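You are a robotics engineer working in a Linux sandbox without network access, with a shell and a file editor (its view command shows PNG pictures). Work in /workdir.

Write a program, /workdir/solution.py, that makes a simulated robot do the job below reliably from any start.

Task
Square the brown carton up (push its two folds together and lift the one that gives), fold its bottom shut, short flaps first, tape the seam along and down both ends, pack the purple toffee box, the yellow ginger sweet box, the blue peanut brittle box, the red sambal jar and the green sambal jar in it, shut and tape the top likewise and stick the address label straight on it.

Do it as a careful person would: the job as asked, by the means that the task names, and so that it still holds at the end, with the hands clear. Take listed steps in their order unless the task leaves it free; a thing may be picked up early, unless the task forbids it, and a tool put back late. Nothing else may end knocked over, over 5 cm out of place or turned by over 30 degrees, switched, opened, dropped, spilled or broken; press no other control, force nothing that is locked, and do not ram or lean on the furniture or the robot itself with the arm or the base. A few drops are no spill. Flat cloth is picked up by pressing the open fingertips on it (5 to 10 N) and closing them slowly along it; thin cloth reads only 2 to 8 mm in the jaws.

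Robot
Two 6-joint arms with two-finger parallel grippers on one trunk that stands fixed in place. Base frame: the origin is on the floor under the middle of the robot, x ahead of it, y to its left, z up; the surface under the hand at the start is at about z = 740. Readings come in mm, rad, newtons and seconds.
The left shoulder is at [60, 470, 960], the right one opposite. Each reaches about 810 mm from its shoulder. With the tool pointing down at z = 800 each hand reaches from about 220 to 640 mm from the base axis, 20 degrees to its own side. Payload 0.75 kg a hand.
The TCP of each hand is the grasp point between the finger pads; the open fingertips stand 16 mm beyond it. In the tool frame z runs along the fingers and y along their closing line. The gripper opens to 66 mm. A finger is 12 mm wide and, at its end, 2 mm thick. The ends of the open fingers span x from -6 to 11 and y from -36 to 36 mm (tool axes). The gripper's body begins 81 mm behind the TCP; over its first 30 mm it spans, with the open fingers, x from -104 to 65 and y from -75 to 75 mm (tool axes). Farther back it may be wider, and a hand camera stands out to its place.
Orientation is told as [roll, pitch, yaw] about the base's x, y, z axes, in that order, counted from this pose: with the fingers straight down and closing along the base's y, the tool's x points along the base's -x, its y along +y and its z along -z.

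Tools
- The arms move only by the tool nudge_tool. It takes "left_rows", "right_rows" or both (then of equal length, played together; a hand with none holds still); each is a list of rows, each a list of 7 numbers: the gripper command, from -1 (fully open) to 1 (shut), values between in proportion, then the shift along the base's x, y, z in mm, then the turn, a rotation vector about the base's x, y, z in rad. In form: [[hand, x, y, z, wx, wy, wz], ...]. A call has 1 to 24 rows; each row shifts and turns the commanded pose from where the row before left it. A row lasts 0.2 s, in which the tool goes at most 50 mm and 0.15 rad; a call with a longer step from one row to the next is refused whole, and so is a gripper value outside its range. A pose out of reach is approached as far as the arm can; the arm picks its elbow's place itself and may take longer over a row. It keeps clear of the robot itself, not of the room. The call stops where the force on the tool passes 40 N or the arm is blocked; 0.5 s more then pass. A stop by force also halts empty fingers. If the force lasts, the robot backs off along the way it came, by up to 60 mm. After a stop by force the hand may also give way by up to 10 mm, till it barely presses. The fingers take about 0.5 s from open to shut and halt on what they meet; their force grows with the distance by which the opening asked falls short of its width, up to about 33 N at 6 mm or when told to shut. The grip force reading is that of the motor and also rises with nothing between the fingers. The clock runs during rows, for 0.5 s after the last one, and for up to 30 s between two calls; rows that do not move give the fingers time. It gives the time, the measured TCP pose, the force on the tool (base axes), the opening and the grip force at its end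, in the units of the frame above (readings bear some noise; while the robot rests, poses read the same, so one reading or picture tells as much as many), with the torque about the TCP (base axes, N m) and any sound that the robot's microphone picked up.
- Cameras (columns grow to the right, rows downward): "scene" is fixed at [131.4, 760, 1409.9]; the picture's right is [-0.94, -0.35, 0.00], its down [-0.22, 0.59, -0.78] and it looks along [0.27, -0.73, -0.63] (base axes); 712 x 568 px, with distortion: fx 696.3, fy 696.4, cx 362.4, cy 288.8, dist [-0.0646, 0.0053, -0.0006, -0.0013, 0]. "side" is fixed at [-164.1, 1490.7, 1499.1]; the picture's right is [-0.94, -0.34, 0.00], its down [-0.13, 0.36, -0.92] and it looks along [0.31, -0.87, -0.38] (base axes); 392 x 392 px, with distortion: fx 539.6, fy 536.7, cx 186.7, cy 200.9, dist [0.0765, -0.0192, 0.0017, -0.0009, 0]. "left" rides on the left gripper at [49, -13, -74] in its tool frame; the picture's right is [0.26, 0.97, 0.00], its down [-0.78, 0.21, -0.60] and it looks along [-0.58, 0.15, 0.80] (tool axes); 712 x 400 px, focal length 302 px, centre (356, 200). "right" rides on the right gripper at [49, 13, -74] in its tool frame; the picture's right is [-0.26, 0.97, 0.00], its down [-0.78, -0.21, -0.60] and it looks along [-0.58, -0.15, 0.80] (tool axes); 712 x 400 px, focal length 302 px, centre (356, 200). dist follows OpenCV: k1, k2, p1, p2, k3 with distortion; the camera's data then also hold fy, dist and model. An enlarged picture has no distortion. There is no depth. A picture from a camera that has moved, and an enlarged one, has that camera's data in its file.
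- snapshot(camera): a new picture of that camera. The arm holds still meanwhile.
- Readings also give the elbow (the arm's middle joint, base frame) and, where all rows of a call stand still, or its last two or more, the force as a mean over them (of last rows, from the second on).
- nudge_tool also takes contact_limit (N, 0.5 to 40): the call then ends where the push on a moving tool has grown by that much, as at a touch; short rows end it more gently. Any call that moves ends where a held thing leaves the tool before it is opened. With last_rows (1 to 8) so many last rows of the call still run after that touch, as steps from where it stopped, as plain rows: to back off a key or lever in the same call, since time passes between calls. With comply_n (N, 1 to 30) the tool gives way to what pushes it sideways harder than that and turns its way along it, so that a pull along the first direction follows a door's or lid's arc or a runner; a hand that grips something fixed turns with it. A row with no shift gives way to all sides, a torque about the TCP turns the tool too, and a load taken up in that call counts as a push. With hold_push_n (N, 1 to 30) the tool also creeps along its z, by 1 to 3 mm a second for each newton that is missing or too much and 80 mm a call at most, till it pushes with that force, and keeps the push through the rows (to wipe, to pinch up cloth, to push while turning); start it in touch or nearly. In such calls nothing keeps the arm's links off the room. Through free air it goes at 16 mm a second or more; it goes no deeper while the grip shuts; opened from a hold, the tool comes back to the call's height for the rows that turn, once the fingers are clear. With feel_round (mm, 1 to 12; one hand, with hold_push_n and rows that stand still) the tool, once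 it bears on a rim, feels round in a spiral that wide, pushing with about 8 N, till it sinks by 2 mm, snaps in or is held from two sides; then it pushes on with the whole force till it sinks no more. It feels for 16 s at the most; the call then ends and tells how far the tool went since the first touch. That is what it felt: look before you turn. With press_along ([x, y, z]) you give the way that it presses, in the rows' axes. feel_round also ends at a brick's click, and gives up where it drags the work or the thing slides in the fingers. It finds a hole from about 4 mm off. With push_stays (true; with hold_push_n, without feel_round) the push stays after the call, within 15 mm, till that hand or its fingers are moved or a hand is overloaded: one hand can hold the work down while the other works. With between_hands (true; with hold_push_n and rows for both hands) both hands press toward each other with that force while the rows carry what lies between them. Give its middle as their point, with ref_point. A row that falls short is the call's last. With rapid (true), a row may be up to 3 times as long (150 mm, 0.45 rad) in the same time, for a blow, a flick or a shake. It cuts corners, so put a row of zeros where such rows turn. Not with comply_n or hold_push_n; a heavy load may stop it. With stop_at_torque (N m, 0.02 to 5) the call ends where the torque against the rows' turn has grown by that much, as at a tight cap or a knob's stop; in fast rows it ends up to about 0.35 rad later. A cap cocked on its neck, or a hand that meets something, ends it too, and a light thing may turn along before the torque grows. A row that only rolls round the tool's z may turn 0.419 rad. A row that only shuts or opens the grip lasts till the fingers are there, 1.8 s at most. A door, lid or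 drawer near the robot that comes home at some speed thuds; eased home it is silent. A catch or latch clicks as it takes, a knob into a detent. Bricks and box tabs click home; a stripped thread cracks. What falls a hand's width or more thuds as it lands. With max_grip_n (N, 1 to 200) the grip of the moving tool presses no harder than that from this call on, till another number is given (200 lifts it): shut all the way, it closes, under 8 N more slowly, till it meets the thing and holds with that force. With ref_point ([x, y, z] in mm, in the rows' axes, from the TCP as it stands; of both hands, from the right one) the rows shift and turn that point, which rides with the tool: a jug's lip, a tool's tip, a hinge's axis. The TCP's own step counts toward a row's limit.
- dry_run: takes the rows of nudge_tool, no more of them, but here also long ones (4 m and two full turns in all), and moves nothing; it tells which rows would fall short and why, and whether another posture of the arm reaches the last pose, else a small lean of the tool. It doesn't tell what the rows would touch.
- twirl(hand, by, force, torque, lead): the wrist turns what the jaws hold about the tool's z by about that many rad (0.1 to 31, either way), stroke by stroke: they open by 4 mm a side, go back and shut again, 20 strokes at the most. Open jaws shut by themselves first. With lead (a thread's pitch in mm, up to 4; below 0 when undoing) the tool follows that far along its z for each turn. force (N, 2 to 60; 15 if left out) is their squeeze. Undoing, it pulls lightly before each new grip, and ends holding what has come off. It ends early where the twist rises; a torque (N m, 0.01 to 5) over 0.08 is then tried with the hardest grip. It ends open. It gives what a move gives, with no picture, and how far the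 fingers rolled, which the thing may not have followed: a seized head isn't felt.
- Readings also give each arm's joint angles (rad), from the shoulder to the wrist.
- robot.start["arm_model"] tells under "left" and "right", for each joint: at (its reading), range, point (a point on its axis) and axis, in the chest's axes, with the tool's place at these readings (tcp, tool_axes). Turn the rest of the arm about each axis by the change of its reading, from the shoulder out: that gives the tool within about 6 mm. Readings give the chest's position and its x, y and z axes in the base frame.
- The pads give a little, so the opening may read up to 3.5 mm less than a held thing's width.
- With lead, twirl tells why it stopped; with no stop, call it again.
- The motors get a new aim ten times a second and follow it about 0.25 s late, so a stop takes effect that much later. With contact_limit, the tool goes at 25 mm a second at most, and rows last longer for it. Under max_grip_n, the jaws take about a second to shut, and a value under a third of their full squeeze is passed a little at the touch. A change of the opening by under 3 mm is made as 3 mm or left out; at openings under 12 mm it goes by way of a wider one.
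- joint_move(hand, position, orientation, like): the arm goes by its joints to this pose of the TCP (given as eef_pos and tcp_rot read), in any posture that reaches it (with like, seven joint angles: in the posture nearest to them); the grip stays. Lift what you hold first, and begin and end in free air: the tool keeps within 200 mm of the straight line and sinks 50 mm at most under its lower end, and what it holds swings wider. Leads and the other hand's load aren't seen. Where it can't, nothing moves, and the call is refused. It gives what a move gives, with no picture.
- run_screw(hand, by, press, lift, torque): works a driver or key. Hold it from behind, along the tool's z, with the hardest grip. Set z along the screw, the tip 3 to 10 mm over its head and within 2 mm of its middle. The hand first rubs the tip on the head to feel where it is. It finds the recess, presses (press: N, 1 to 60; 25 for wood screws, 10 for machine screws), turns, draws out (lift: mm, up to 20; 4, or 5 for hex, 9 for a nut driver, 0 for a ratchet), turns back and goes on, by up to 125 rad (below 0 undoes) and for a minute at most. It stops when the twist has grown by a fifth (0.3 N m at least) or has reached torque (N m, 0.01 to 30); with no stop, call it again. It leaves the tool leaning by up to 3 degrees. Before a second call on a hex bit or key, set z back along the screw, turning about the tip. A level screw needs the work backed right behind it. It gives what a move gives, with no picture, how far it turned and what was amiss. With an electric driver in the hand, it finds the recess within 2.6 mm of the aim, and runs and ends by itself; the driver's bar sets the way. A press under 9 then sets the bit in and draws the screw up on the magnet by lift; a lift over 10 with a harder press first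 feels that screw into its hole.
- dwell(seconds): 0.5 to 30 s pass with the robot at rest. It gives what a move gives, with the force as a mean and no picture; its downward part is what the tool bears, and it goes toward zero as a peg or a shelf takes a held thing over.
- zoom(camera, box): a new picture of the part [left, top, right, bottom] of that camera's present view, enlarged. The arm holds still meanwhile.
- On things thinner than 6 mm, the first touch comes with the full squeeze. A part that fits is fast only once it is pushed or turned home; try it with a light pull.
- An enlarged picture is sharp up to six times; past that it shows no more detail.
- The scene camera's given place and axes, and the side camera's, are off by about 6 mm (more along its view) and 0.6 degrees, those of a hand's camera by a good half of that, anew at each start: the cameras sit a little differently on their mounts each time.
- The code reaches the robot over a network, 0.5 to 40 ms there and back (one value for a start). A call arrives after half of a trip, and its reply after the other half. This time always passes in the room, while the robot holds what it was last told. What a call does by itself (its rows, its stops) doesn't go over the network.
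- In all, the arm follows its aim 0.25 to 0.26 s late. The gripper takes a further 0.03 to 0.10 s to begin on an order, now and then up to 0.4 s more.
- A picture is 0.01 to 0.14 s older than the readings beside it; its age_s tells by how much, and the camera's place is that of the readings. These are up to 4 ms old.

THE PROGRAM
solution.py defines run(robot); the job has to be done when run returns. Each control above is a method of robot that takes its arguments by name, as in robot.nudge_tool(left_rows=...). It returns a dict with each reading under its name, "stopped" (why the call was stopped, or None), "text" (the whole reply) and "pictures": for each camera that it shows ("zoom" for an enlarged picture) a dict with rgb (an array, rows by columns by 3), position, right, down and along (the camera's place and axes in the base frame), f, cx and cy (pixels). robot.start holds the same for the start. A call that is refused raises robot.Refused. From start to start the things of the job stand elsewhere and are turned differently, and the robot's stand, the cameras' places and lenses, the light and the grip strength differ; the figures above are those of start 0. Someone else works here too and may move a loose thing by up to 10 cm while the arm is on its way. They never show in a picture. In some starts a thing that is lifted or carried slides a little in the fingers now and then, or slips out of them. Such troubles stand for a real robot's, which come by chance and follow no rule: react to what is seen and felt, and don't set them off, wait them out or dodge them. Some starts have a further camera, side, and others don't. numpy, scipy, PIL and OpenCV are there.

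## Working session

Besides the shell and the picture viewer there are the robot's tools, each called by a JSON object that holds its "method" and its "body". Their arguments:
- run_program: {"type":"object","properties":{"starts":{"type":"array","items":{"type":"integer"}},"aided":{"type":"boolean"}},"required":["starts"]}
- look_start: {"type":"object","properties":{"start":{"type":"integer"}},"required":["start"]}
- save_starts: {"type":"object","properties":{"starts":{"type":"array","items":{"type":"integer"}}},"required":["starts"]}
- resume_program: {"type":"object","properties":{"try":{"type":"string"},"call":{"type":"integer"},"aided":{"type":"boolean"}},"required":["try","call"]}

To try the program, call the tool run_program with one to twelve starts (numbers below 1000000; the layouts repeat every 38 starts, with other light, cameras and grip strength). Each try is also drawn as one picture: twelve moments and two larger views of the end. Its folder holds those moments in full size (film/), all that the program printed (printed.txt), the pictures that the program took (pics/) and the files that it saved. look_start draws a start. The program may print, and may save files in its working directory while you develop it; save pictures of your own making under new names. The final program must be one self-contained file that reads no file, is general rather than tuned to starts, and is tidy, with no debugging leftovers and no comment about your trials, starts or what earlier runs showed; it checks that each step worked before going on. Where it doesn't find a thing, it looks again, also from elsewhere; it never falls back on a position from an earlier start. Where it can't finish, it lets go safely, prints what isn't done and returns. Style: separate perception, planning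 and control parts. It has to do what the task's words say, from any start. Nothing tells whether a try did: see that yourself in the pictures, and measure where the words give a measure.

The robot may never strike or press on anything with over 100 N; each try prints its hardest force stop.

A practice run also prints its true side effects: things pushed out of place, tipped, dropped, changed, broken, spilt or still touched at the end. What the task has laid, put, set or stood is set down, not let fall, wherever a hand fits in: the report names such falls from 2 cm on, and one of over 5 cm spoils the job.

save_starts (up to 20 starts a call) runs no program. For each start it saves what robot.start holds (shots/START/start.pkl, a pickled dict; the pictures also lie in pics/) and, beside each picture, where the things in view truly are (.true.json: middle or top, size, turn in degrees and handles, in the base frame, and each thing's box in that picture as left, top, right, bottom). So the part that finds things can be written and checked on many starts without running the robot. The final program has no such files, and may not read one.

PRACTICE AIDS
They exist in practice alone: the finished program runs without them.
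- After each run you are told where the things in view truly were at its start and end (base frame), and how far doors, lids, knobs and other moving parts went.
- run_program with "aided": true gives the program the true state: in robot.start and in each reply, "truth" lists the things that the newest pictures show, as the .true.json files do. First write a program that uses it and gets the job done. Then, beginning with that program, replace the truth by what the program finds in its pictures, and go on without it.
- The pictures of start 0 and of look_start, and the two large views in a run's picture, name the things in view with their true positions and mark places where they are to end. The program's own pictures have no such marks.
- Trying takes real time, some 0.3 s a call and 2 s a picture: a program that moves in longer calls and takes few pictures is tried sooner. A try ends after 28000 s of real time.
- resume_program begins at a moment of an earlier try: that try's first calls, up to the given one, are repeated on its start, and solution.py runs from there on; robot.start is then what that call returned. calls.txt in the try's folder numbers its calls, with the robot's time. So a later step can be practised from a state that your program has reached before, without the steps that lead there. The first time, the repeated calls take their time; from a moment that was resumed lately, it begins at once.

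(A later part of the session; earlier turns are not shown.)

```bash
cd /workdir; cat src/40*
```

```text
# ======================================================================================================
# Control
# ======================================================================================================

STIFFNESS = vec(62, 215, 190, 27, 60, 8) * 1000
FRICTION = vec(0.24, 0.28, 0.38, 0.2, 0.1, 0.22) * DEG
OVERTRAVEL = vec(0, 0, 0.13, 0, 0, 0)


class Arm(Kinematics):
    """An arm with its readings and with what it has been told. `point` is the spot of the tool that is steered."""

    def __init__(self, side):
        super().__init__(side)
        self.side, self.point = side, TIP
        self.q = self.sent = self.goal = self.last = None
        self.bias, self.sense = np.zeros(6), np.zeros(6)
        self.depth = self.effort = 0.0
        self.grip = -1.0
        self.width = self.squeeze = 0.0
        self.force = np.zeros(3)
        self.load, self.weight = np.zeros((0, 4)), 0.0

    def read(self, reply):
        self.q = np.delete(np.array(reply[self.side + "_joint angles"], float), 2)
        self.width, self.squeeze = reply[self.side + "_grip_width"], reply[self.side + "_finger_force"]
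        self.force = np.array(reply[self.side + "_contact_force"], float)

    def forget_aim(self):
        self.sent, self.goal, self.last = self.q.copy(), self.q.copy(), self.q.copy()
        self.bias, self.depth, self.effort = np.zeros(6), 0.0, 0.0

    def unload(self):
        self.load, self.weight, self.point = np.zeros((0, 4)), 0.0, TIP

    def open_to(self, gap):
        self.grip = float(np.clip(1 - gap / 33, -1, 1))

    @property
    def now(self):
        return self.pose(self.q)

    @property
    def aim(self):
        return self.pose(self.goal)

    @property
    def where(self):
        p, axes = self.now
        return p + axes @ self.point

    @property
    def miss(self):
        """From where the steered point is to where it should be."""
        p, axes = self.aim
        return p + axes @ self.point - self.where

    def command(self, q, force=np.zeros(3)):
        """The angles to ask for so that the soft joints come to q, against their friction and a force to exert."""
        p, tool, elbow, wrist, axes = self.chain(q)
        self.sense = np.clip(self.sense + (q + self.bias - self.last) / (0.35 * DEG), -1, 1)
        self.last = q + self.bias
        sag = vec(-0.08, 0.8 - norm(flat((p + wrist) / 2 - self.shoulder)) / 250, -0.4, 0.2, 0, -0.15) * DEG
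        middle = p + tool @ self.load[0, :3] if len(self.load) else p
        torques = [cross(axis, p + tool @ self.point - pivot) @ force + cross(axis, middle - pivot)[2] * self.weight
                   for axis, pivot in zip(axes, (self.shoulder, self.shoulder, elbow, wrist, wrist, wrist))]
        asked = self.last + sag + self.sense * FRICTION + torques / STIFFNESS
        return np.clip(asked, JOINT_LOW - OVERTRAVEL, JOINT_HIGH)

    def correct(self, push=None):
        """Learns from the last move. Along a push the aim follows the tool, and the force is corrected instead."""
        goal, miss = self.goal, self.miss
        if push is not None:
            along, newtons = push
            self.depth = float(np.clip(-miss @ along, -40, 40))
            if not self.weight:
                self.effort = float(np.clip(self.effort + 0.4 * (newtons + self.force @ along), -8, 5))
            aside = miss + along * self.depth
            goal = self.nearest(goal, shifted(self.aim, along * self.depth - aside / max(1, norm(aside) / 3)), self.point)
        elif self.force @ unit(miss + 1e-9) < -22:
            return
        self.bias = np.clip(self.bias + 0.7 * (goal - self.q), -0.1, 0.1)


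class Rig:
    """Both arms. The joints are soft, so every call ends with a correction for the next one."""

    def __init__(self, robot):
        self.robot = robot
        self.left, self.right = self.arms = [Arm(side) for side in SIDES]
        self.heard = ""
        self.take(robot.start)
        self.regain(*self.arms)

    def arm(self, side):
        return self.arms[SIDES.index(side)]

    def other(self, arm):
        return self.right if arm is self.left else self.left

    def take(self, reply):
        for arm in self.arms:
            arm.read(reply)
        self.heard += "".join(line for line in reply["text"].split("\n") if line.startswith("heard"))

    def wait(self, seconds):
        self.take(self.robot.dwell(seconds=seconds))

    def regain(self, *arms):
        """Tells the arms to be where they are, so that their commanded poses are known."""
        for arm in arms:
            arm.forget_aim()
            sent = arm.command(arm.q)
            p, axes = arm.read_pose(sent)
            angles = Rotation.from_matrix(axes * (-1, 1, -1)).as_euler("xyz")
            try:
                self.take(self.robot.joint_move(hand=arm.side, position=p.tolist(), orientation=angles.tolist(),
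                                                like=np.insert(sent, 2, 0).tolist()))
                arm.sent = sent
            except self.robot.Refused:
                pass

    def play(self, ways, pace, tries=3, **options):
        """Takes the arms through their joint waypoints together, at `pace` mm a row at most."""
        steps = {arm: [arm.sent] for arm in ways}
        for goals in zip(*ways.values()):
            count = max(self._row_count(arm, steps[arm][-1], q, pace) for arm, q in zip(ways, goals))
            for arm, q in zip(ways, goals):
                steps[arm] += list(np.linspace(steps[arm][-1], q, count + 1)[1:])
        for first in range(0, len(next(iter(steps.values()))) - 1, 24):
            rows = {}
            for arm in ways:
                poses = [arm.read_pose(q) for q in steps[arm][first:first + 25]]
                rows[arm.side + "_rows"] = [[arm.grip, *map(float, b[0] - a[0]), *map(float, rotvec(b[1] @ a[1].T))]
                                            for a, b in zip(poses, poses[1:])]
                arm.sent = steps[arm][first:first + 25][-1]
            reply = self.robot.nudge_tool(**rows, **options)
            self.take(reply)
            stopped = reply["stopped"] or ""
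            slip = re.search(r"row (\d+) .(\w+) hand.: the held thing left", stopped)
            short = re.search(r"row (\d+): [^;]*; short by (?!0\.)", reply["text"])
            if not stopped and not short:
                continue
            aims = {arm: (arm.goal, arm.bias) for arm in ways}
            self.regain(*ways)
            if slip and len(self.arm(slip[2]).load):
                raise Slip("the " + slip[2] + " hand has lost what it held")
            if stopped and not slip or not tries:
                raise Touch("an arm could not go on: " + (stopped or "it is at the end of its reach"))
            for arm in ways:
                arm.goal, arm.bias = aims[arm]
            inset = 0.03 * (4 - tries) * (not slip)
            rest = {arm: np.clip(steps[arm][first + int((slip or short)[1]):], JOINT_LOW - OVERTRAVEL + inset, JOINT_HIGH - inset)
                    for arm in ways}
            return self.play(rest, pace, tries - 1, **options)

    @staticmethod
    def _row_count(arm, a, b, pace):
        poses = [arm.read_pose(q) for q in np.linspace(a, b, 9)]
        need = max(max(norm(n[0] - p[0]) / pace, norm(rotvec(n[1] @ p[1].T)) / min(0.14, pace / 200))
                   for p, n in zip(poses, poses[1:]))
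        return max(1, int(np.ceil(8 * need)), int(np.ceil(np.abs(a - b).max() / 0.2)))

    def swing(self, ways, pace=46):
        """Moves through free air by joint waypoints."""
        for arm, way in ways.items():
            arm.bias, arm.depth, arm.effort, arm.goal = arm.bias * (0, 0.4, 0.4, 0, 0, 0), 0.0, 0.0, way[-1]
        self.play({arm: [arm.command(q) for q in way] for arm, way in ways.items()}, pace)
        for arm in ways:
            arm.correct()

    def follow(self, paths, pace=25, push=None, brace=None, learn=True, **options):
        """Moves the tools through poses.

        `push` maps an arm to a direction and the force to keep along it, `brace` to a force that it will have to exert.
        """
        push, brace, ways = push or {}, brace or {}, {arm: [] for arm in paths}
        for arm, poses in paths.items():
            along, newtons = push.get(arm, (np.zeros(3), 0.0))
            if arm not in push:
                arm.depth = arm.effort = 0.0
            for pose in poses:
                arm.goal = arm.nearest(arm.goal, pose, arm.point)
                deeper = arm.nearest(arm.goal, shifted(pose, along * arm.depth), arm.point)
                ways[arm].append(arm.command(deeper, along * (newtons + arm.effort) + brace.get(arm, 0)))
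        self.play(ways, pace, **options)
        for arm in paths if learn else ():
            arm.correct(push.get(arm))

    def line(self, goals, pace=25, push=None, brace=None, **options):
        """Moves the tools straight to their poses."""
        count = max(max(norm(pose[0] - arm.aim[0]) / 40, norm(rotvec(pose[1] @ arm.aim[1].T)) / 0.25)
                    for arm, pose in goals.items())
        shares = np.linspace(0, 1, int(count) + 2)[1:]
        self.follow({arm: [blend(arm.aim, pose, t) for t in shares] for arm, pose in goals.items()}, pace, push, brace, **options)

    def feel(self, arm, pose, newtons):
        """Moves a tool straight to a pose unless it meets something; tells whether it got there."""
        try:
            self.line({arm: pose}, contact_limit=newtons)
        except Touch:
            return False
        return True

    def settle(self, *arms, within=2.0, tries=4):
        """Corrects until the tools are where they should be."""
        for _ in range(tries):
            off = [arm for arm in arms if norm(arm.miss) > within or np.abs(arm.goal - arm.q).max() > within / 60]
            if not off:
                return
            self.follow({arm: [arm.aim] for arm in off})

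    def press(self, push, tries=4):
        """Pushes the tools on from where they should be until they bear on something."""
        for _ in range(tries):
            before = {arm: arm.depth for arm in push}
            self.follow({arm: [arm.aim] for arm in push}, push=push)
            if all(abs(arm.depth - before[arm]) < 1.5 for arm in push):
                return

    @staticmethod
    def ease(*arms):
        """Ends the arms' pushes: their aims stay where the pushes have taken the tools."""
        for arm in arms:
            arm.goal = arm.nearest(arm.goal, shifted(arm.aim, -arm.miss), arm.point)
            arm.depth = arm.effort = 0.0

    def set_fingers(self, gaps, newtons=200):
        """Opens or shuts fingers while the tools stand still."""
        for arm, gap in gaps.items():
            arm.open_to(gap)
        self.play({arm: [arm.sent] * (2 if newtons == 200 else 5) for arm in gaps}, 25, max_grip_n=newtons)

    def go(self, arm, q, obstacles, wanted=35.0, pace=46):
        """Takes an arm round the obstacles and the other arm to these joint angles."""
        other = self.other(arm)
        self.swing({arm: plan_route(arm, np.asarray(q, float), obstacles, arm_balls(other, other.q), wanted)}, pace)


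class Eyes:
    """The cameras, with what is known of their errors."""

    def __init__(self, rig):
        self.rig, self.errors, self.gains = rig, {}, {}

    def look(self, source):
        arm = dict(zip(SIDES, self.rig.arms)).get(source)
        view = View(self.rig.robot.snapshot(camera=source)["pictures"][source], source, arm, self.gains.get(source, 1.0))
        if self.errors:
            view.place, view.axes = view.corrected(self.errors[source], arm)
        return view

    def look_all(self):
        return [self.look(source) for source in ("scene",) + SIDES]

    def calibrate(self, views):
        """Learns the errors of cameras and joints from the views and corrects these; returns points seen in them."""
        arms = dict(zip(SIDES, self.rig.arms))
        self.gains = {source: white_balance([v for v in views if v.source == source]) for source in ("scene",) + SIDES}
        for view in views:
            view.colours = sort_colours(view.rgb * self.gains[view.source])
        calibration = Calibration(views, arms)
        if calibration.agree.sum() < 200:
            raise Trouble("the pictures have too little in common to calibrate the arms")
        self.errors = calibration.errors
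        for view in views:
            view.place, view.axes = view.corrected(self.errors[view.source], arms.get(view.source))
        for side, arm in arms.items():
            arm.zero = self.errors[side][6:]
        return calibration.points
```

```bash
cd /workdir; cat src/50* src/52*
```

```text
# ======================================================================================================
# The job
# ======================================================================================================

SURVEY = {
    "left": [(0.43, 0.65, 1.09, 0.42, 1.88, -0.8), (0.24, 0.58, 1.38, 0.85, 1.26, -1.88),
             (0.37, -0.12, 2.52, 1.39, 0.67, -2.5), (0.28, 0.44, 1.28, -0.42, 1.88, -1.8),
             (-0.39, 0.96, 0.56, 0.21, 1.84, -1.31), (-0.2, 0.06, 1.66, -0.09, 1.92, -0.56),
             (0.52, 0.78, 0.75, 0.38, 1.66, 1.66), (0.43, 0.77, 0.84, 0.93, 1.58, 1.64),
             (0.0, -0.9, 2.45, 0.07, 0.91, 2.57), (-0.07, -0.55, 2.46, 0.75, 0.51, 2.19),
             (0.39, -0.23, 2.13, 0.57, 0.56, 2.75), (0.06, 0.39, 1.3, 0.02, 1.09, 2.82)],
    "right": [(0.2, 0.13, 1.73, 0.06, 1.49, 0.39), (0.12, -0.08, 1.97, 0.56, 1.02, 0.96),
              (0.03, -0.85, 2.76, 0.71, 0.55, 2.04), (0.48, 0.68, 1.35, 1.06, 1.67, 1.21),
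              (-0.44, 0.03, 1.95, 0.97, 1.19, 0.71), (-1.15, -0.11, 2.55, 0.98, 1.14, 1.01),
              (0.3, 0.31, 1.86, 0.87, 1.42, -0.21), (0.38, 0.65, 0.92, 0.62, 1.62, -0.51),
              (0.37, 0.7, 0.9, 0.41, 1.63, -0.8), (0.27, 0.93, 0.77, 0.59, 1.83, -2.13),
              (0.32, 0.39, 1.35, -0.65, 1.81, -1.86), (-0.46, 0.28, 2.0, 1.13, 0.97, -1.9)]}
UNSEEN = [Block((760, 55, 800), (300, 480, 200)), Block((800, 55, 900), (260, 480, 240)),
          Block((500, 0, 770), (700, 1500, 100))]
WATCH = {"left": (0.15, -0.25, 1.49, -0.07, 1.25, -1.32), "right": (-0.22, -0.22, 1.68, 0.11, 1.77, -0.85)}
BLANK_PLACE, BLANK_YAW = vec(395, 15, TABLE), -np.pi / 2
WORK_ZONES = [Block((390, 0, TABLE), (400, 560, 400)), Block((395, 280, TABLE), (150, 130, 400))]
WORK_PLACE, WORK_YAW = vec(405, -90, TABLE), -38 * DEG
PACK_PLACE, PACK_YAW = vec(370, 70, TABLE), 0.0
GOODS_GRIP = 14
OVER = 148


class Job:
    def __init__(self, robot):
        self.rig = Rig(robot)
        self.eyes = Eyes(self.rig)
        self.left, self.right = self.rig.arms
        self.place = Workplace()

    def watch(self, *arms):
        """Takes the arms aside, with their cameras on the work."""
        for arm in arms or self.rig.arms:
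            if joint_distance(arm.q, vec(*WATCH[arm.side])) > 0.1:
                arm.open_to(66)
                self.rig.go(arm, WATCH[arm.side], self.place.obstacles())

    def survey(self):
        """Looks over the table, calibrates the arms and finds everything."""
        rig, place, views = self.rig, self.place, []
        for arm in rig.arms:
            arm.open_to(66)
            rig.go(arm, SURVEY[arm.side][0], [TABLE_BLOCK] + STAND + UNSEEN)
        for k in range(len(SURVEY["left"])):
            rig.swing({arm: [vec(*SURVEY[arm.side][k])] for arm in rig.arms})
            rig.wait(0.5)
            views += [self.eyes.look(side) for side in SIDES + ("scene",) * (k % 4 == 2)]
        points = self.eyes.calibrate(views)
        place.low, place.high = find_table(views)
        missing = place.find(views, place.things)
        if missing:
            raise Trouble("not found: " + ", ".join(thing.name for thing in missing))
        place.note_clutter(points)
        self.see_label()

    def look_down(self, arm, point, distance=130):
        """Pictures of a point from the arm's camera close above it, and from the fixed one."""
        arm.open_to(66)
        obstacles = self.place.obstacles()
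        self.rig.go(arm, best_way(arm, viewing_ways(arm, point, distance), obstacles, wanted=30)[2], obstacles)
        self.rig.wait(0.5)
        return [self.eyes.look(arm.side), self.eyes.look("scene")]

    def see_label(self):
        label = self.place.label
        for _ in range(3):
            before = label.place
            if not label.locate(self.look_down(self.right, label.place + Z * label.size[2])):
                self.find_again(label, self.right)
            DEV.say('label', label.place, label.yaw / DEG, label.found)
            if norm(label.place - before) < 25:
                return

    def find_again(self, thing, arm):
        """Looks for a thing that is not where it was, from higher up and then all over the table."""
        self.watch(arm)
        views = self.eyes.look_all()
        if thing.locate(views):
            return
        for q in SURVEY[arm.side]:
            if arm_clearance(arm, vec(*q), self.place.obstacles()) > 30:
                self.rig.go(arm, q, self.place.obstacles())
                views.append(self.eyes.look(arm.side))
        thing.level = TABLE
        if self.place.find(views, [thing]):
            raise Trouble("the " + thing.name + " was lost")

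    def pick(self, thing, arm, leans):
        """Lifts a piece of goods; returns its pose in the tool's frame as (place, axes)."""
        rig = self.rig
        for _ in range(5):
            arm.open_to(66)
            around = self.place.obstacles(thing, self.place.blank)[1:]
            (above, at), _, q = best_way(arm, grasp_ways(thing, leans), around)
            rig.go(arm, q, self.place.obstacles(), 20)
            rig.settle(arm, within=4, tries=1)
            before = thing.place
            if not thing.locate([self.eyes.look(arm.side)]):
                self.find_again(thing, arm)
            if norm(thing.place - before) > 15 or norm(arm.aim[0] - above[0]) > 15:
                continue
            at = min((way[1][1] for way in grasp_ways(thing, leans)), key=lambda pose: norm(pose[1] - at[1]))
            rig.line({arm: shifted(at, Z * 45)})
            rig.settle(arm, within=2.5, tries=2)
            rig.line({arm: at}, 15)
            rig.settle(arm, within=3, tries=1)
            rig.set_fingers({arm: 0}, GOODS_GRIP)
            p, axes = arm.now
            held = abs(arm.width - thing.size[1] + 1) < 4.5
            if not held:
                rig.set_fingers({arm: 66})
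            rig.line({arm: shifted(at, Z * 84)})
            if held:
                local = axes.T @ (thing.place - p) * (1, 0, 1), axes.T @ rot_z(np.arctan2(-axes[0, 1], axes[1, 1]))
                spread = np.linspace(-1, 1, 3)[:, None] * (thing.size[0] - thing.size[1]) / 2 * local[1][:, 0]
                arm.load = np.c_[local[0] + local[1][:, 2] * thing.size[2] / 2 + spread, [thing.size[1] * 0.6] * 3]
                return local
        raise Trouble("the " + thing.name + " could not be picked up")

    def carry(self, thing, arm, places, level=TABLE):
        """Picks up a piece of goods and sets it down at the first of the places that suits."""
        rig = self.rig
        origin, axes = self.pick(thing, arm, [(lean * DEG, abs(lean) / 80) for lean in (0, -15, 15, -30, 30, -42, 42)])
        ways = [(cost, [shifted(pose, Z * 84), pose], (point, yaw)) for cost, point, yaw in places[:25] for turn in (0, np.pi)
                for pose in [placed(at_height(point, level), rot_z(yaw + turn) @ axes.T, origin)]]
        (_, at), (point, yaw), q = best_way(arm, ways, self.place.obstacles(thing, self.place.blank)[1:], tolerance=0.02)
        rig.go(arm, q, self.place.obstacles(thing), 12)
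        rig.line({arm: shifted(at, Z * 20)})
        rig.line({arm: at}, 10)
        rig.settle(arm, within=3, tries=1)
        rig.set_fingers({arm: 66})
        arm.unload()
        thing.place, thing.yaw, thing.level = at_height(point, level), yaw, level
        rig.line({arm: shifted(at, Z * 84)}, 35)

    def clear_room(self):
        """Sets aside the goods that lie where the carton is worked on."""
        place, left = self.place, self.left
        for _ in range(12):
            todo = [thing for thing in place.goods if in_the_way(thing, WORK_ZONES) < -2 or thing.level > TABLE]
            if not todo:
                return
            thing = max(todo, key=lambda t: (t.level, min(in_the_way(t, [o.block()]) for o in place.goods if o is not t) > 25, t.place[1]))
            places = parking_places(thing, place, left.shoulder, WORK_ZONES)
            if norm(flat(thing.place - left.shoulder)) < 700:
                self.watch(self.right)
                self.carry(thing, left, places)
            else:
                self.watch(left)
                shared = vec(place.blank.place[0], 10, TABLE)
                self.carry(thing, self.right, [(0, shared, -np.pi / 4)], TABLE + 13)
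        raise Trouble("the goods could not be set aside")

    def place_blank(self):
        """Drags the flat carton, with the fingertips of both hands, to where it can be squared up."""
        rig, blank = self.rig, self.place.blank
        for _ in range(4):
            self.watch()
            if not blank.locate(self.eyes.look_all()):
                self.find_again(blank, self.right)
            start, yaw = blank.place, BLANK_YAW + wrap(blank.yaw - BLANK_YAW, np.pi)
            if norm(start - BLANK_PLACE) < 20 and abs(yaw - BLANK_YAW) < 5 * DEG:
                return
            track = [(start + (BLANK_PLACE - start) * t, yaw + (BLANK_YAW - yaw) * t ** 2) for t in np.linspace(0, 1, 7)]
            paths = {}
            for arm in rig.arms:
                spots = [centre + heading(angle) * 135 * arm.sign + Z * 12 for centre, angle in track]
                outward = np.arctan2(*(spots[3] - arm.shoulder)[1::-1])
                ways = [(abs(lean - 20) / 60, [placed(p, leaning(outward + np.pi, -lean * DEG), TIP) for p in [spots[0] + Z * 85] + spots], None)
                        for lean in (20, 30, 40, 50)]
                (_, *paths[arm]), _, q = best_way(arm, ways)
                arm.open_to(0)
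                rig.go(arm, q, self.place.obstacles(), 20)
            rig.line({arm: shifted(paths[arm][0], Z * 8) for arm in rig.arms})
            push = {arm: (-Z, 9) for arm in rig.arms}
            rig.follow({arm: paths[arm][:1] for arm in rig.arms})
            rig.press(push)
            for part in (slice(1, 3), slice(3, 5), slice(5, 7), slice(6, 7)):
                rig.follow({arm: paths[arm][part] for arm in rig.arms}, 15, push)
            blank.place, blank.yaw = track[-1]
            rig.line({arm: shifted(arm.aim, Z * 80) for arm in rig.arms})
        raise Trouble("the flat carton could not be put in place")

    def square_up(self):
        """Pushes the folds together, lifts the one that gives and bends the creases on until they rest square."""
        for bite in (4.0, 5.0, 3.2, 4.4, 5.6):
            self.place_blank()
            hands = FoldHands(self.left, self.right, self.place.blank, bite)
            opened = self.open_blank(hands)
            if opened:
                self.bend_over(hands)
            self.left.point = self.right.point = TIP
            if opened:
                self.watch()
                self.see_carton(corner=True, reach=20)
                return
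        raise Trouble("the flat carton would not open")

    def open_blank(self, hands):
        """The left fingertips are a stop for one fold; the right outer fingertip bites into the other and lifts it."""
        rig, left, right, u = self.rig, self.left, self.right, hands.u
        left.open_to(0)
        right.open_to(hands.GAP)
        a, b = self.place.blank.place - u * 216, self.place.blank.place + u * 218 + Z * 3.5
        for arm, pose in ((left, hands.stop(a + Z * 45)), (right, hands.lifter(b + Z * 45))):
            rig.go(arm, best_way(arm, [(0, [pose], None)])[2], self.place.obstacles(), 12)
        rig.line({left: hands.stop(a + Z * 14), right: hands.lifter(b + Z * 14)})
        rig.settle(left, right, within=2.5, tries=2)
        rig.follow({left: [hands.stop(a)], right: [hands.lifter(b)]})
        rig.press({left: (-Z, 4), right: (-Z, 4)})
        a = left.where
        b = at_height(a + u * 412, right.where[2])
        rig.ease(left, right)
        span = 0.0
        for lift, newtons in ((0, 5), (0, 10), (0, 17), (10, 18), (22, 17), (40, 13), (60, 10), (78, 8)):
            rig.follow({left: [hands.stop(a)], right: [hands.lifter(b + Z * lift, hands.steep - lift / 8)]}, 6,
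                       {left: (-Z, 5), right: (-u, newtons)}, {left: u * max(0, newtons - 4), right: -Z * 4 * (lift == 0)})
            DEV.sq('l', lift, right.miss)
            span = span if lift else norm(right.where - left.where)
            if span < 394:
                break
        else:
            if norm(right.where - left.where) < span - 4.5:
                return True
            rig.follow({right: [hands.lifter(b + u * 4 + Z * 6)]}, 10)
        rig.line({arm: shifted(arm.now, Z * 70 + u * 15 * arm.sign) for arm in rig.arms})
        return False

    def bend_over(self, hands):
        """Raises the short walls and leans them well past upright, so that they spring back square."""
        rig, left, right, u = self.rig, self.left, self.right, hands.u
        a = left.where
        hinge = a + u * 2 * HALF_LENGTH + Z * BOARD
        done = np.arctan2(right.where[2] - hinge[2], (right.where - hinge) @ u) / DEG
        rig.ease(left, right)
        for degrees in (43, 56, 68, 80, 90):
            arc = np.linspace(done, degrees, 3)[1:]
            shifts = [u * np.interp(t, (30, 85), (0, 115)) for t in arc]
            radial = mix(u, Z, degrees * DEG)
            rig.follow({right: [hands.on_arc(hinge + s, t) for t, s in zip(arc, shifts)],
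                        left: [hands.stop(a + s, np.interp(t, (40, 80), (52, 43))) for t, s in zip(arc, shifts)]},
                       10, {right: (-radial, 7)}, {left: u * 8 - Z * 2, right: cross(radial, hands.v) * degrees / 28})
            DEV.sq('a', degrees, right.miss)
            done = degrees
        hinge = at_height(left.where + u * 2 * HALF_LENGTH, hinge[2])
        for degrees in (96, 112):
            radial = mix(u, Z, degrees * DEG)
            rig.follow({right: [hands.on_arc(hinge, degrees)]}, 10, {right: (-radial, 13)}, {right: cross(radial, hands.v) * 4})
            if degrees < 100:
                rig.follow({left: [shifted(left.aim, Z * 15 - u * 50), shifted(left.aim, Z * 110 - u * 160)]}, 35)
            DEV.sq('a', degrees, right.miss)
        for degrees in (124, 134, 134):
            rig.follow({right: [hands.on_arc(hinge, degrees)]}, 10, brace={right: -Z * 10})
            hinge = hinge - flat(right.miss)
            DEV.sq('a', degrees, right.miss)
        rig.wait(4)
        rig.follow({right: [hands.on_arc(hinge, t, more) for t, more in ((125, 2), (112, 6), (100, 12), (90, 25), (90, 90))]}, 12)
        self.place.carton = Carton(at_height(hinge - u * HALF_LENGTH, TABLE + BOARD + HALF_WIDTH),
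                                   np.column_stack([u, Z, -hands.v]), np.pi / 2)

    def see_carton(self, **options):
        self.place.carton = self.place.carton.fitted(self.eyes.look_all(), **options)
        DEV.seen()
        return self.place.carton
```

```bash
cd /workdir; cat src/54* src/56*
```

```text
    def stand_up(self):
        """Pinches the uppermost bottom flap of the lying carton and stands the carton on its top flaps."""
        rig, left, carton = self.rig, self.left, self.place.carton
        u, v = carton.axes[:, 0], -carton.axes[:, 2]
        hinge, onward, normal = carton.flap(3, 0.0)
        axes = frame(mix(v, u, 37 * DEG), x=-u)
        grasp = hinge + onward * 64 + normal * BOARD / 2 - u * 35, axes
        left.open_to(50)
        before = shifted(grasp, -axes[:, 2] * 60)
        rig.go(left, best_way(left, [(0, [before, grasp], None)])[2], self.place.obstacles(), 15)
        rig.settle(left, within=4, tries=2)
        rig.line({left: grasp})
        rig.settle(left, within=2.5, tries=2)
        rig.set_fingers({left: 0})
        if not 1 < left.width < 6:
            raise Trouble("the flap was missed")
        turn, path = wrap(WORK_YAW - carton.yaw), []
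        for t in np.linspace(0, 1, 16)[1:]:
            pitch = np.interp(t, (0.1, 0.75), (0, 90)) * DEG
            low = (HALF_WIDTH + BOARD) * np.cos(pitch) + (HALF_HEIGHT + FLAP) * np.sin(pitch)
            centre = at_height(carton.centre + (WORK_PLACE - carton.centre) * t, TABLE + low + np.interp(t, (0, 0.1, 0.75, 1), (0, 30, 30, 14)))
            path.append(shifted(turned(grasp, rot_z(turn * np.interp(t, (0.4, 1), (0, 1))) @ rot(-u * pitch), carton.centre), centre - carton.centre))
        rig.follow({left: path[:8]})
        rig.follow({left: path[8:]})
        rig.settle(left, within=4, tries=2)
        rig.line({left: shifted(path[-1], -Z * 15)}, 8)
        held = left.width > 1
        rig.set_fingers({left: 50})
        rig.line({left: shifted(path[-1], -path[-1][1][:, 2] * 50)})
        self.place.carton = Carton(at_height(WORK_PLACE, TABLE + FLAP + HALF_HEIGHT), rot_z(WORK_YAW), carton.corner)
        self.watch()
        self.see_carton(corner=True)

    def take_flaps(self, *hands):
        """Lowers the open fingers over the edges of standing flaps."""
        rig, above = self.rig, {}
        for hand in hands:
            hand.arm.open_to(hand.gap)
            above[hand.arm] = hand.pose(hand.degrees, 108)
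            rig.go(hand.arm, best_way(hand.arm, [(0, [above[hand.arm]], None)])[2], self.place.obstacles(), 10)
        rig.settle(*above, within=3.5, tries=2)
        rig.line({hand.arm: hand.pose(hand.degrees) for hand in hands})
        DEV.fl('take')

    def bend_flaps(self, hands, stages):
        """Folds flaps through the stages, given in degrees."""
        for degrees in stages:
            paths = {hand.arm: [hand.pose(t) for t in np.linspace(hand.degrees, degrees, 4)[1:]] for hand in hands}
            self.rig.follow(paths, 12, brace={hand.arm: hand.resistance(degrees) for hand in hands})
            for hand in hands:
                hand.degrees, hand.carton.upper[hand.k] = degrees, max(0, degrees) * DEG
            DEV.fl(degrees)

    def crease(self, hand):
        """Bends a short flap so far beyond shut that it will stay down."""
        self.bend_flaps([hand], (115, 135, OVER, OVER))
        self.rig.wait(8)

    def leave_flaps(self, *hands):
        self.rig.follow({hand.arm: [hand.pose(t) for t in np.linspace(hand.degrees, 78, 4)[1:]] + [shifted(hand.pose(78), Z * 75)]
                         for hand in hands})
        for hand in hands:
            hand.carton.upper[hand.k] = 86 * DEG

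    def fold_short_flaps(self, offset, slant, flip):
        """Folds both short flaps and creases the far one; the arguments tell how the left hand stands."""
        carton = self.place.carton
        carton.upper[:], carton.corner = 0, np.pi / 2
        stances = np.array([(0, 14, 12), (60, 25, 15), (95, 27, 18), (148, -2, 18)])
        near = FlapHand(self.left, carton, 0, 32, offset, stances * (1, 1, slant), flip)
        far = FlapHand(self.right, carton, 1, 32, 9, stances * (1, 1, -1), -1)
        self.take_flaps(near, far)
        self.bend_flaps([near, far], (20, 45, 70, 88))
        self.crease(far)
        return near, far

    def front_flap(self, offset):
        return FlapHand(self.right, self.place.carton, 2, 36, offset, ((0, 0, 24), (40, 12, 28), (90, 30, 30)), -1)

    def back_flap(self):
        return FlapHand(self.left, self.place.carton, 3, 38, -60, ((0, 0, -28), (40, 12, -28), (90, 26, -28)))

    def straddle(self, back):
        """Leaves the left hand holding both long flaps down, astride the seam."""
        rig, left, right, carton = self.rig, self.left, self.right, self.place.carton
        rig.follow({left: [back.pose(90, 66, 0)]}, 6, brace={left: -Z * 8})
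        DEV.fl('both')
        rig.follow({right: [shifted(right.aim, Z * 30), shifted(right.aim, Z * 90 + carton.axes @ (50, -50, 0))], left: [left.aim] * 2},
                   12, brace={left: -Z * 14})
        carton.upper[:] = np.pi / 2
        DEV.fl('end')

    def shut_bottom(self):
        """Both short flaps are creased to stay down, and the hands fold the long ones against each other."""
        near, far = self.fold_short_flaps(-9, 1, -1)
        self.bend_flaps([far], (95,))
        self.crease(near)
        self.leave_flaps(near, far)
        self.see_carton()
        front, back = self.front_flap(-35), self.back_flap()
        self.take_flaps(back, front)
        self.bend_flaps([front, back], (15, 35, 55, 72, 88, 90))
        self.straddle(back)

    def shut_top(self):
        """The goods leave no room to crease the near flap, so it is held until a long flap lies on it."""
        rig, left, right = self.rig, self.left, self.right
        near, far = self.fold_short_flaps(22, 0.4, 1)
        self.leave_flaps(far)
        self.bend_flaps([near], (96,))
        front = self.front_flap(0)
        self.take_flaps(front)
        self.bend_flaps([front], (15, 35, 55, 72, 88, 90))
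        rig.follow({right: [right.aim]}, brace={right: -Z * 13})
        rig.follow({left: [near.pose(92), shifted(near.pose(90), Z * 30), shifted(near.pose(90), Z * 100)]})
        near.carton.upper[0] = np.pi / 2
        self.see_carton()
        back = self.back_flap()
        self.take_flaps(back)
        self.bend_flaps([back], (15, 35, 55, 72, 88, 90))
        self.straddle(back)

    def take_gun(self):
        """Picks up the tape gun by its handle, close to the roll."""
        rig, right, gun = self.rig, self.right, self.place.gun
        for _ in range(5):
            right.open_to(66)
            at = chained((gun.place, rot_z(gun.yaw)), inverse(gun_seat(40 * DEG)))
            above = shifted(at, Z * 45 - at[1][:, 2] * 35)
            rig.go(right, best_way(right, [(0, [above, at], None)])[2], self.place.obstacles(), 20)
            rig.settle(right, within=4, tries=1)
            before = gun.place
            if not gun.locate([self.eyes.look("right"), self.eyes.look("scene")]):
                self.find_again(gun, right)
            if norm(gun.place - before) > 20 or norm(right.aim[0] - above[0]) > 20:
                continue
            at = chained((gun.place, rot_z(gun.yaw)), inverse(gun_seat(40 * DEG)))
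            rig.line({right: shifted(at, Z * 30)})
            rig.settle(right, within=2.5, tries=2)
            rig.line({right: at}, 15)
            rig.settle(right, within=2, tries=2)
            rig.set_fingers({right: 0})
            DEV.say('gun', right.width, right.miss)
            if abs(right.width - 23) < 4:
                GunHand(right, gun_seat(46 * DEG))
                rig.line({right: shifted(at, Z * 75)}, 15)
                return
            rig.set_fingers({right: 66})
            rig.line({right: above})
        raise Trouble("the tape gun could not be picked up")

    def put_gun_back(self):
        rig, right, gun = self.rig, self.right, self.place.gun
        at = self.gun_hand.lying(gun)
        rig.go(right, best_way(right, [(0, [shifted(at, Z * 65), at], None)])[2], self.place.obstacles(gun), 20, 25)
        rig.line({right: shifted(at, Z * 25)}, 20)
        rig.settle(right, within=4, tries=1)
        rig.line({right: shifted(at, -Z * 3)}, 8)
        right.unload()
        rig.follow({right: [at]})
        rig.set_fingers({right: 66})
        rig.line({right: shifted(at, Z * 50 - at[1][:, 2] * 30)})

    def bring_gun(self):
        """Holds the gun over the far end of the carton and looks where its roller is."""
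        rig, right, gun, carton = self.rig, self.right, self.place.gun, self.place.carton
        start = GunHand(right, gun_seat(46 * DEG)).rolling(carton, 175, 80, -18)
        rig.go(right, best_way(right, [(0, [start], None)])[2], self.place.obstacles(gun), 20, 25)
        rig.settle(right, within=5, tries=1)
        views = self.eyes.look_all()
        self.gun_hand = GunHand(right, find_gun_seat(gun, views, right.now))
        self.place.carton = carton.fitted(views)
        DEV.seen()
        DEV.tp('bring')

    def roll(self, face, spots, land=False):
        """Rolls the gun through spots (along, up, tilt) on the far wall (face 1), the top (0) or the near wall (-1)."""
        rig, right, carton = self.rig, self.right, self.place.carton
        into = -carton.axes[:, 0] * face if face else -Z
        if land:
            right.depth = 16.0 if face else 6.0
            rig.follow({right: [self.gun_hand.rolling(carton, *spots[0])]}, 8, {right: (into, 0)})
            DEV.tp('land')
        for spot in spots:
            rig.follow({right: [self.gun_hand.rolling(carton, *spot)]}, 8, {right: (into, 2.5 if face else 4)})
            DEV.tp(spot)

    def lay_tape(self):
        """Rolls tape up the far wall, along the seam and down the near wall, and tears it off."""
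        rig, left, right, carton, hand = self.rig, self.left, self.right, self.place.carton, self.gun_hand
        s, n = carton.axes[:, 0], carton.axes[:, 1]
        end, top = HALF_LENGTH + BOARD, HALF_HEIGHT + BOARD / 2
        wall, over = end + ROLLER_RADIUS, top + ROLLER_RADIUS

        def hover(*spots):
            rig.follow({right: [hand.rolling(self.place.carton, *spot) for spot in spots]}, 10)
            DEV.tp(spots[-1])

        def on_top(*stops):
            return [(along, over, np.interp(along, (-112, 25, 110), (44, 12, -4))) for along in stops]

        rig.line({right: hand.rolling(carton, wall + 12, -6, -18)}, 15)
        rig.settle(right, within=3, tries=2)
        DEV.tp('start')
        self.roll(1, [(wall, up, -18) for up in (-6, 20, 46)], land=True)
        hover((wall - 4, top, -16), (wall - 6, over + 6, -12), (end - 12, over + 6, -6))
        self.roll(0, on_top(end - 12, 80, 45), land=True)
        anchor = placed(carton.at(-45, 60, top), frame(-Z - n * 0.85 + s * 0.25, y=n), vec(2.5, 0, 16))
        rig.follow({left: [left.aim]})
        rig.line({left: shifted(left.aim, Z * 25)}, 10)
        DEV.tp('left off')
        left.open_to(0)
        rig.line({left: shifted(anchor, Z * 12)})
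        rig.line({left: anchor}, 10)
        rig.press({left: (-Z, 12)}, 2)
        DEV.tp('left on')
        self.roll(0, on_top(10, -30, -75, -118))
        hover((-end - 4, over + 3, 46), (-wall - 2, over, 48), (-wall - 2, top - 8, 50))
        self.roll(-1, [(-wall, up, 50) for up in (top - 6, 22, 0)], land=True)
        hover((-155, 0, 48), (-185, 8, 35), (-215, 25, 22), (-235, 55, 12), (-240, 110, 10))
        rig.line({left: shifted(left.aim, Z * 60 + n * 30)}, 15)
```

```bash
cd /workdir; cat src/58* src/6* src/9*; cat dev/wrap.py
```

```text
    def squeeze(self, clamp, pose, pitch, newtons=8):
        """Holds the carton between the hands at this pose, or moves it there."""
        n = pose[-1][1][:, 1]
        self.rig.follow({self.left: [clamp.left(p, t) for p, t in zip(pose, pitch)], self.right: [clamp.right(p) for p in pose]},
                        20, brace={self.left: -n * newtons, self.right: n * newtons}, learn=False)
        DEV.cl(pose[-1])
        if abs((self.left.where - self.right.where) @ n - 2 * (HALF_WIDTH + BOARD + 3)) > 18:
            raise Trouble("the carton is not between the hands")

    def take_carton(self, clamp, pitch):
        rig, left, right, pose = self.rig, self.left, self.right, self.place.carton.pose
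        left.open_to(66)
        right.open_to(0)
        for arm, before in ((left, clamp.left(pose, pitch, 25)), (right, clamp.right(pose, 25))):
            rig.go(arm, best_way(arm, [(0, [before], None)])[2], self.place.obstacles(), 15)
        rig.settle(left, right, within=3.5, tries=2)
        rig.follow({left: [clamp.left(pose, pitch)], right: [clamp.right(pose)]}, 10, learn=False)
        self.squeeze(clamp, [pose], [pitch])

    def leave_carton(self, clamp, pose, pitch):
        self.rig.follow({self.left: [clamp.left(pose, pitch, away) for away in (2, 25)],
                         self.right: [clamp.right(pose, away) for away in (2, 25)]}, 10, learn=False)

    def slide_carton(self, place, yaw, up):
        """Slides the carton over the table between the hands."""
        clamp, carton = Clamp(-45, up), self.place.carton
        way = sliding(carton, place, yaw)
        self.take_carton(clamp, 42)
        for part in (way[:3], way[3:]):
            self.squeeze(clamp, part, [42] * 3)
        carton.centre, carton.axes = way[-1]
        self.leave_carton(clamp, way[-1], 42)

    def turn_over(self):
        """Squeezes the carton between the hands, about its centre of weight, and turns it onto its taped bottom."""
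        self.slide_carton(PACK_PLACE, PACK_YAW, -14)
        clamp = Clamp(0, -14)
        poses, angles = zip(*turning_over(self.place.carton.pose, clamp.spot))
        pitches = np.interp(angles, (0, 2.2, np.pi), (28, 5, -18))
        self.take_carton(clamp, pitches[0])
        for k in range(0, 16, 2):
            self.squeeze(clamp, poses[k:k + 2], pitches[k:k + 2], 13)
        self.squeeze(clamp, [shifted(poses[-1], -Z * 3)], pitches[-1:])
        carton = self.place.carton = Carton(PACK_PLACE + Z * (HALF_HEIGHT + BOARD), rot_z(PACK_YAW), np.pi / 2)
        carton.lower[:] = np.pi / 2
        self.leave_carton(clamp, poses[-1], pitches[-1])
        self.watch()
        self.see_carton(reach=20)

    def bring_back(self):
        """Slides the packed carton to where the hands can shut and tape it."""
        for _ in range(3):
            self.slide_carton(WORK_PLACE, WORK_YAW, 14)
            self.watch()
            carton = self.see_carton(reach=20)
            if norm(flat(carton.centre - WORK_PLACE)) < 18 and abs(carton.yaw - WORK_YAW) < 6 * DEG:
                return
        raise Trouble("the packed carton could not be put in place")

    def pack(self):
        """Puts the goods into the carton, so that its far end stays free for the flap there."""
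        for colour, slot in SLOTS.items():
            self.pack_one(next(thing for thing in self.place.goods if thing.name.startswith(colour)), slot)

    def pack_one(self, thing, slot):
        rig, left, place = self.rig, self.left, self.place
        leans = [(slot.lean + more * DEG, abs(more) / 10) for more in (0, -3, 4)]
        try:
            best_way(left, grasp_ways(thing, leans), place.obstacles(thing)[1:], tolerance=0.05)
        except Trouble:
            self.carry(thing, left, parking_places(thing, place, left.shoulder, WORK_ZONES))
        held = self.pick(thing, left, leans)
        rig.go(left, best_way(left, [(0, slot.way(place.carton, thing, held), None)])[2], place.obstacles(thing), 15)
        for aside in (0, 7, -7, 13, -13):
            above, entry, low, *rest = slot.way(place.carton, thing, held, aside)
            rig.line({left: entry})
            rig.settle(left, within=3, tries=2)
            if rig.feel(left, low, 14):
                break
        else:
            raise Trouble("the hand could not get into the carton")
        rig.settle(left, within=3, tries=1)
        DEV.pk('low', thing)
        rig.follow({left: rest}, 8, learn=False)
        DEV.pk('at', thing)
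        rig.set_fingers({left: thing.size[1] + 12})
        left.unload()
        out = shifted(rest[-1], -rest[-1][1][:, 2] * 22)
        rig.follow({left: [out, shifted(low, Z * 25), entry, above]}, 25, learn=False)
        place.goods.remove(thing)
        thing.place, thing.yaw, thing.level = at_height(rest[-1][0], slot.level), place.carton.yaw, slot.level
        DEV.say(thing.locate([self.eyes.look("left")]), thing.found, (thing.place - place.carton.centre) @ place.carton.axes)

    def take_label(self):
        """Pinches the end of the label that sticks out and peels it off the feeder."""
        rig, right, place, label = self.rig, self.right, self.place, self.place.label
        self.watch(self.left)
        self.see_label()
        right.open_to(40)
        onward = place.behind_label()
        ways = [(abs(turn) / 25, hand.taking(label, onward), hand) for turn in (0, 15, -15, 30, -30) for flip in (1, -1)
                for hand in [LabelHand(turn, flip)]]
        (before, at), self.label_hand, q = best_way(right, ways, place.obstacles(label), 40)
        rig.go(right, q, place.obstacles(), 15)
        rig.settle(right, within=2.5, tries=3)
        rig.line({right: at}, 12)
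        rig.settle(right, within=2, tries=2)
        rig.set_fingers({right: 0})
        DEV.lb('shut')
        rig.follow({right: [shifted(at, Z * up + onward * on) for up, on in ((20, 0), (45, 5), (80, 5), (130, -20))]}, 10)
        right.load = self.label_hand.load()
        DEV.lb('up')

    def stick_label(self):
        """Lays the label on the top beside the seam; the left hand holds it down while the right one lets go."""
        rig, left, right, carton = self.rig, self.left, self.right, self.see_carton()
        s, n = carton.axes[:, 0], carton.axes[:, 1]

        def spot(along, up=0.0):
            return placed(carton.at(along, -42, HALF_HEIGHT + BOARD + up), frame(-Z - n * 0.5 + s * 0.45, y=n), TIP)

        above, near, *arc = self.label_hand.laying(carton.at(-57, -42, HALF_HEIGHT + BOARD), -s)
        rig.go(right, best_way(right, [(0, [above] + arc, None)])[2], self.place.obstacles(), 20, 30)
        rig.line({right: near})
        rig.settle(right, within=2, tries=3)
        DEV.lb('near')
        rig.follow({right: arc[:3]}, 6)
        DEV.lb('touch')
        rig.follow({right: arc[3:]}, 6)
        DEV.lb('flat')
        right.unload()
        left.open_to(0)
        rig.go(left, best_way(left, [(0, [spot(-45, 30)], None)])[2], self.place.obstacles(), 15)
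        rig.line({left: spot(-45, 8)})
        rig.settle(left, within=3, tries=1)
        for along in (-45, -25, -5):
            rig.follow({left: [spot(along, 7)]}, 10, learn=False)
            rig.follow({left: [spot(along)]}, 8, brace={left: -Z * 9}, learn=False)
            if along < -5:
                rig.follow({left: [spot(along, 7)]}, 10, learn=False)
        DEV.lb('held')
        rig.set_fingers({right: 14})
        DEV.lb('open')
        for back in (10, 25, 50):
            rig.follow({right: [shifted(arc[-1], s * back + Z * 3)]}, 6)
            DEV.lb(back)
        rig.line({left: shifted(left.aim, Z * 70 - s * 40)})
        right.open_to(0)
        for along in (46, 28, 10):
            at = self.label_hand.pose(carton.at(along, -42, HALF_HEIGHT + BOARD), -s, 12)
            rig.follow({right: [shifted(right.aim, Z * 20), shifted(at, Z * 20), shifted(at, Z * 5)]}, 10, learn=False)
            rig.follow({right: [at]}, 8, brace={right: -Z * 9}, learn=False)
            DEV.lb(along)
        rig.line({right: shifted(right.aim, Z * 60)})
        self.watch()
        DEV.lb('end')

    def tape(self):
        self.take_gun()
        self.bring_gun()
        self.lay_tape()
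        self.put_gun_back()

    def tape_top(self):
        self.tape()

    STEPS = ("survey", "clear_room", "square_up", "stand_up", "shut_bottom", "tape", "turn_over", "pack", "bring_back", "shut_top", "tape_top", "take_label", "stick_label")
"""development wrapper: counts calls, keeps the truth, pickles the job after each step"""
import sys,pickle,time,traceback,glob
import sol
from sol import *
np.set_printoptions(precision=1,suppress=True,linewidth=170)
TRUTH={};FRESH=set()
class Proxy:
    def __init__(s,r,n=0): s._r=r;s.n=n;s.start=r.start;s.Refused=r.Refused;s.t=r.start.get('time',0);s.note(r.start)
    def note(s,o):
        if 'truth' in o:
            FRESH.clear()
            for t in o['truth']: TRUTH[t['name']]=t;FRESH.add(t['name'])
        s.t=o.get('time',s.t);return o
    def __getattr__(s,k):
        f=getattr(s._r,k)
        def g(**kw):
            s.n+=1;o=s.note(f(**kw))
            ex=[l for l in o['text'].split('\n') if 'reach' in l or 'short' in l or l.startswith('heard') and 'rip' not in l]
            if o.get('stopped') or ex: print(f'  [{s.n}]',o.get('stopped') or '',' / '.join(ex)[:200])
            return o
        return g
REC=[]
_take=Rig.take
def take(self,reply):
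    _take(self,reply)
    for a in self.arms:
        if a.sent is not None: REC.append((a.side,a.sent.copy(),a.q.copy(),a.force.copy(),np.array(reply[a.side+'_wrist_torque'])))
        if a.sent is not None and not reply.get('stopped'):
            lag=norm(a.read_pose(a.sent)[0]-a.read_pose(a.q)[0])
            if lag>72: print(f'  LAG {a.side} {lag:.0f}')
Rig.take=take
def save(job,name):
    pickle.dump(REC,open('rec.pkl','wb'))
    r=job.rig.robot;held=[o for o in vars(job).values() if getattr(o,'robot',None) is r]
    for o in held: o.robot=None
    pickle.dump((job,r.n,TRUTH),open(f'st_{name}.pkl','wb'))
    for o in held: o.robot=r
def load(spec):
    run,name=spec.split(':');return pickle.load(open(glob.glob(f'/workdir/runs/{run}*/st_{name}.pkl')[0],'rb'))
def tcarton():
    T=TRUTH;c=T.get('brown carton')
    if not c: return ''
    g=lambda n:(f"{T['brown carton '+n]['now']:.0f}" if 'brown carton '+n in T else '?')+('' if 'brown carton '+n in FRESH else '~')
    return f"T{[int(x) for x in c['centre']]} {c['yaw']:.0f}/{c['tilt']} w{g('left wall')},{g('right wall')} B "+' '.join(g(a+' bottom flap') for a in ('left','right','front','back'))+' T '+' '.join(g(a+' top flap') for a in ('left','right','front','back'))
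def tthings(job):
    o=''
    for t in job.place.goods+[job.place.blank]:
        n=t.name if 'flat' not in t.name else 'brown carton';T=TRUTH.get(n)
        if T: o+=f" {n[:4]}{t.place[:2].round()}{(t.place-vec(*T['centre'])-(heading(T['yaw']*DEG)*85 if 'brown' in n else 0))[:2].round()}{'' if n in FRESH else '~'}"
    return o.replace('.','')
def wall():
    w=[(TRUTH[n]['now'] if 'back' not in n else 180-TRUTH[n]['now']) for n in ('brown carton left wall','brown carton right wall','brown carton back wall') if n in FRESH]
    return w[0] if w else -1
def peek():
    sol.JOB.rig.robot.snapshot(camera='scene')
def sq(tag,val,miss):
    j=sol.JOB;I=lambda v:np.round(v).astype(int)
    if tag in 'lawe': peek()
    c=TRUTH['brown carton'];print(tag,val,'R',I(j.right.where),miss,I(j.right.force),'L',I(j.left.where),I(j.left.force),f"th{wall():.0f} t{c['tilt']}",I(c['centre']),c['yaw'])
def mcarton(c=None):
    c=c or sol.JOB.place.carton;I=lambda v:np.round(v).astype(int)
    return f'M{I(c.centre)} yaw{c.yaw/DEG:.0f} cor{c.corner/DEG:.0f} up{I(c.upper/DEG)} lo{I(c.lower/DEG)} sh{getattr(c,"share",0):.2f}'
def seen():
    print('  ',mcarton(),'|',tcarton())
def local(arm):
    c=sol.JOB.place.carton;I=lambda v:np.round(v).astype(int);return f"{arm.side[0].upper()}{I((arm.where-c.centre)@c.axes)}m{I(arm.miss@c.axes)}F{I(arm.force@c.axes)}"
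def fl(tag):
    j=sol.JOB;peek();print(' ',tag,local(j.left),local(j.right),tcarton())
def say(*a): print('  ',*[round(float(x),2) if isinstance(x,(float,np.floating)) else x for x in a])
def true_frame():
    c=TRUTH['brown carton'];m=sol.JOB.place.carton;yaw=m.yaw+wrap(c['yaw']*DEG-m.yaw,np.pi);R=rot_z(yaw);p=vec(*c['centre'])
    return p+R[:,1]*85*np.sign((m.centre-p)@R[:,1]),R
def tp(tag):
    j=sol.JOB;peek();r=j.right;o=''
    if 'red tape gun' in FRESH:
        g=TRUTH['red tape gun'];C=vec(*g['centre']);G=r.now[1]@j.gun_hand.seat[1]
        G=rot(cross(G@unit([93.6,17,0]),unit(C-vec(*g['handles'][0]))))@G;p,R=true_frame()
        o=f"true{np.round((C+G@vec(141,-50,0)-p)@R).astype(int)}"
    t=tcarton().split(' T ')[0]
    print(' ',np.round(tag).astype(int) if isinstance(tag,tuple) else tag,local(r),o,f'w{r.width:.0f}',local(j.left).split('m')[0],t.split(' w')[0],j.rig.heard.replace('heard:',''));j.rig.heard=''
def snap(*c):
    for x in c: sol.JOB.rig.robot.snapshot(camera=x)
def main(robot,resume=None,until=None,then=None,steps=None):
    sys.stdout=open('log.txt','w',buffering=1);t0=time.time();todo=list(Job.STEPS)
    if resume:
        job,n,T=load(resume);TRUTH.update(T);p=Proxy(robot,n)
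        for o in vars(job).values():
            if hasattr(o,'robot'): o.robot=p
        for a in job.rig.arms: a.weight=getattr(a,'weight',0.)
        name=resume.split(':')[1]
        name={'place_blank':'clear_room'}.get(name,name)
        if name=='pack': job.place.goods=[]
        if job.place.label.place[0]>850: job.place.label.place=at_height(T['address label']['centre'],TABLE)
        if name in todo: todo=todo[todo.index(name)+1:]
    else: p=Proxy(robot);job=Job(p)
    if steps is not None: todo=steps
    sol.DEV=sys.modules[__name__];sol.JOB=job
    try:
        for name in todo:
            getattr(job,name)();save(job,name);print(f'== {name} call {p.n} sim {p.t:.0f} real {time.time()-t0:.0f}',tcarton())
            if name==until: break
        if then: then(job);save(job,'then');print('== then',p.n)
    except Exception:
        import traceback as tb;e=sys.exc_info();print('FAIL',repr(e[1])[:160],'@',' > '.join(f'{f.name}:{f.lineno}' for f in tb.extract_tb(e[2])[1:]));save(job,'fail');print('== fail',p.n)
        for c in ('scene',): p.snapshot(camera=c);print(tcarton())
def zoom(half=150):
    j=sol.JOB;v=j.eyes.look('scene');px,d=v.project(j.place.carton.centre);h=half*v.focal[0]/d
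    j.rig.robot.zoom(camera='scene',box=[int(x) for x in np.clip((px[0]-h*1.2,px[1]-h,px[0]+h*1.2,px[1]+h),0,(711,567,711,567))])
def cl(pose):
    j=sol.JOB;peek();T=TRUTH;I=lambda v:np.round(v).astype(int)
    f=[T[n] for n in FRESH if 'back' in n and 'flap' in n or 'front' in n and 'flap' in n];w=[T[n] for n in FRESH if 'wall' in n]
    if not f or not w or 'brown carton' not in FRESH: return print('  ?')
    s=vec(*f[0]['axis']);s*=np.sign(s@pose[1][:,0]);z=vec(*w[0]['axis']);z*=np.sign(z@pose[1][:,2]);R=frame(z,x=s);c=vec(*T['brown carton']['centre'])+R[:,1]*86.8
    p,A=j.left.now;tips=[(p+A@vec(2.5,k*34,16)-c)@R for k in (-1,1)]
    print('  err',I(c-pose[0]),'rot',I(rotvec(R@pose[1].T)@pose[1]/DEG),'L',I(tips[0]),I(tips[1]),'R',I((j.right.where-c)@R),'F',I(j.left.force),I(j.right.force))
def pk(tag,thing):
    j=sol.JOB;snap('left' if tag=='out' else 'scene');T=TRUTH[thing.name];c=j.place.carton;I=lambda v:np.round(v).astype(int)
    print(' ',thing.name[:4],tag,local(j.left),f'w{j.left.width:.0f}',I((vec(*T['centre'])-c.centre)@c.axes),T['yaw'],T['tilt'],'' if thing.name in FRESH else '~',tcarton().split(' w')[0])

def zoomat(p,half=110,src='scene'):
    j=sol.JOB;v=j.eyes.look(src);px,d=v.project(p);h=half*v.focal[0]/d
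    j.rig.robot.zoom(camera=src,box=[int(x) for x in np.clip((px[0]-h*1.2,px[1]-h,px[0]+h*1.2,px[1]+h),0,(711,567,711,567))])
def lb(tag):
    j=sol.JOB;r=j.right;I=lambda v:np.round(v).astype(int);zoomat(r.where+r.now[1][:,2]*30 if tag!='end' else j.place.carton.centre+Z*50);T=TRUTH['address label']
    print(' ',tag,'R',I(r.where),I(r.miss),I(r.force),f'w{r.width:.1f}',I(T['centre']),T['yaw'],T['tilt'],T['foot_top_z'],'' if 'address label' in FRESH else '~',I(TRUTH['label feeder']['centre']),j.rig.heard);j.rig.heard=''
```

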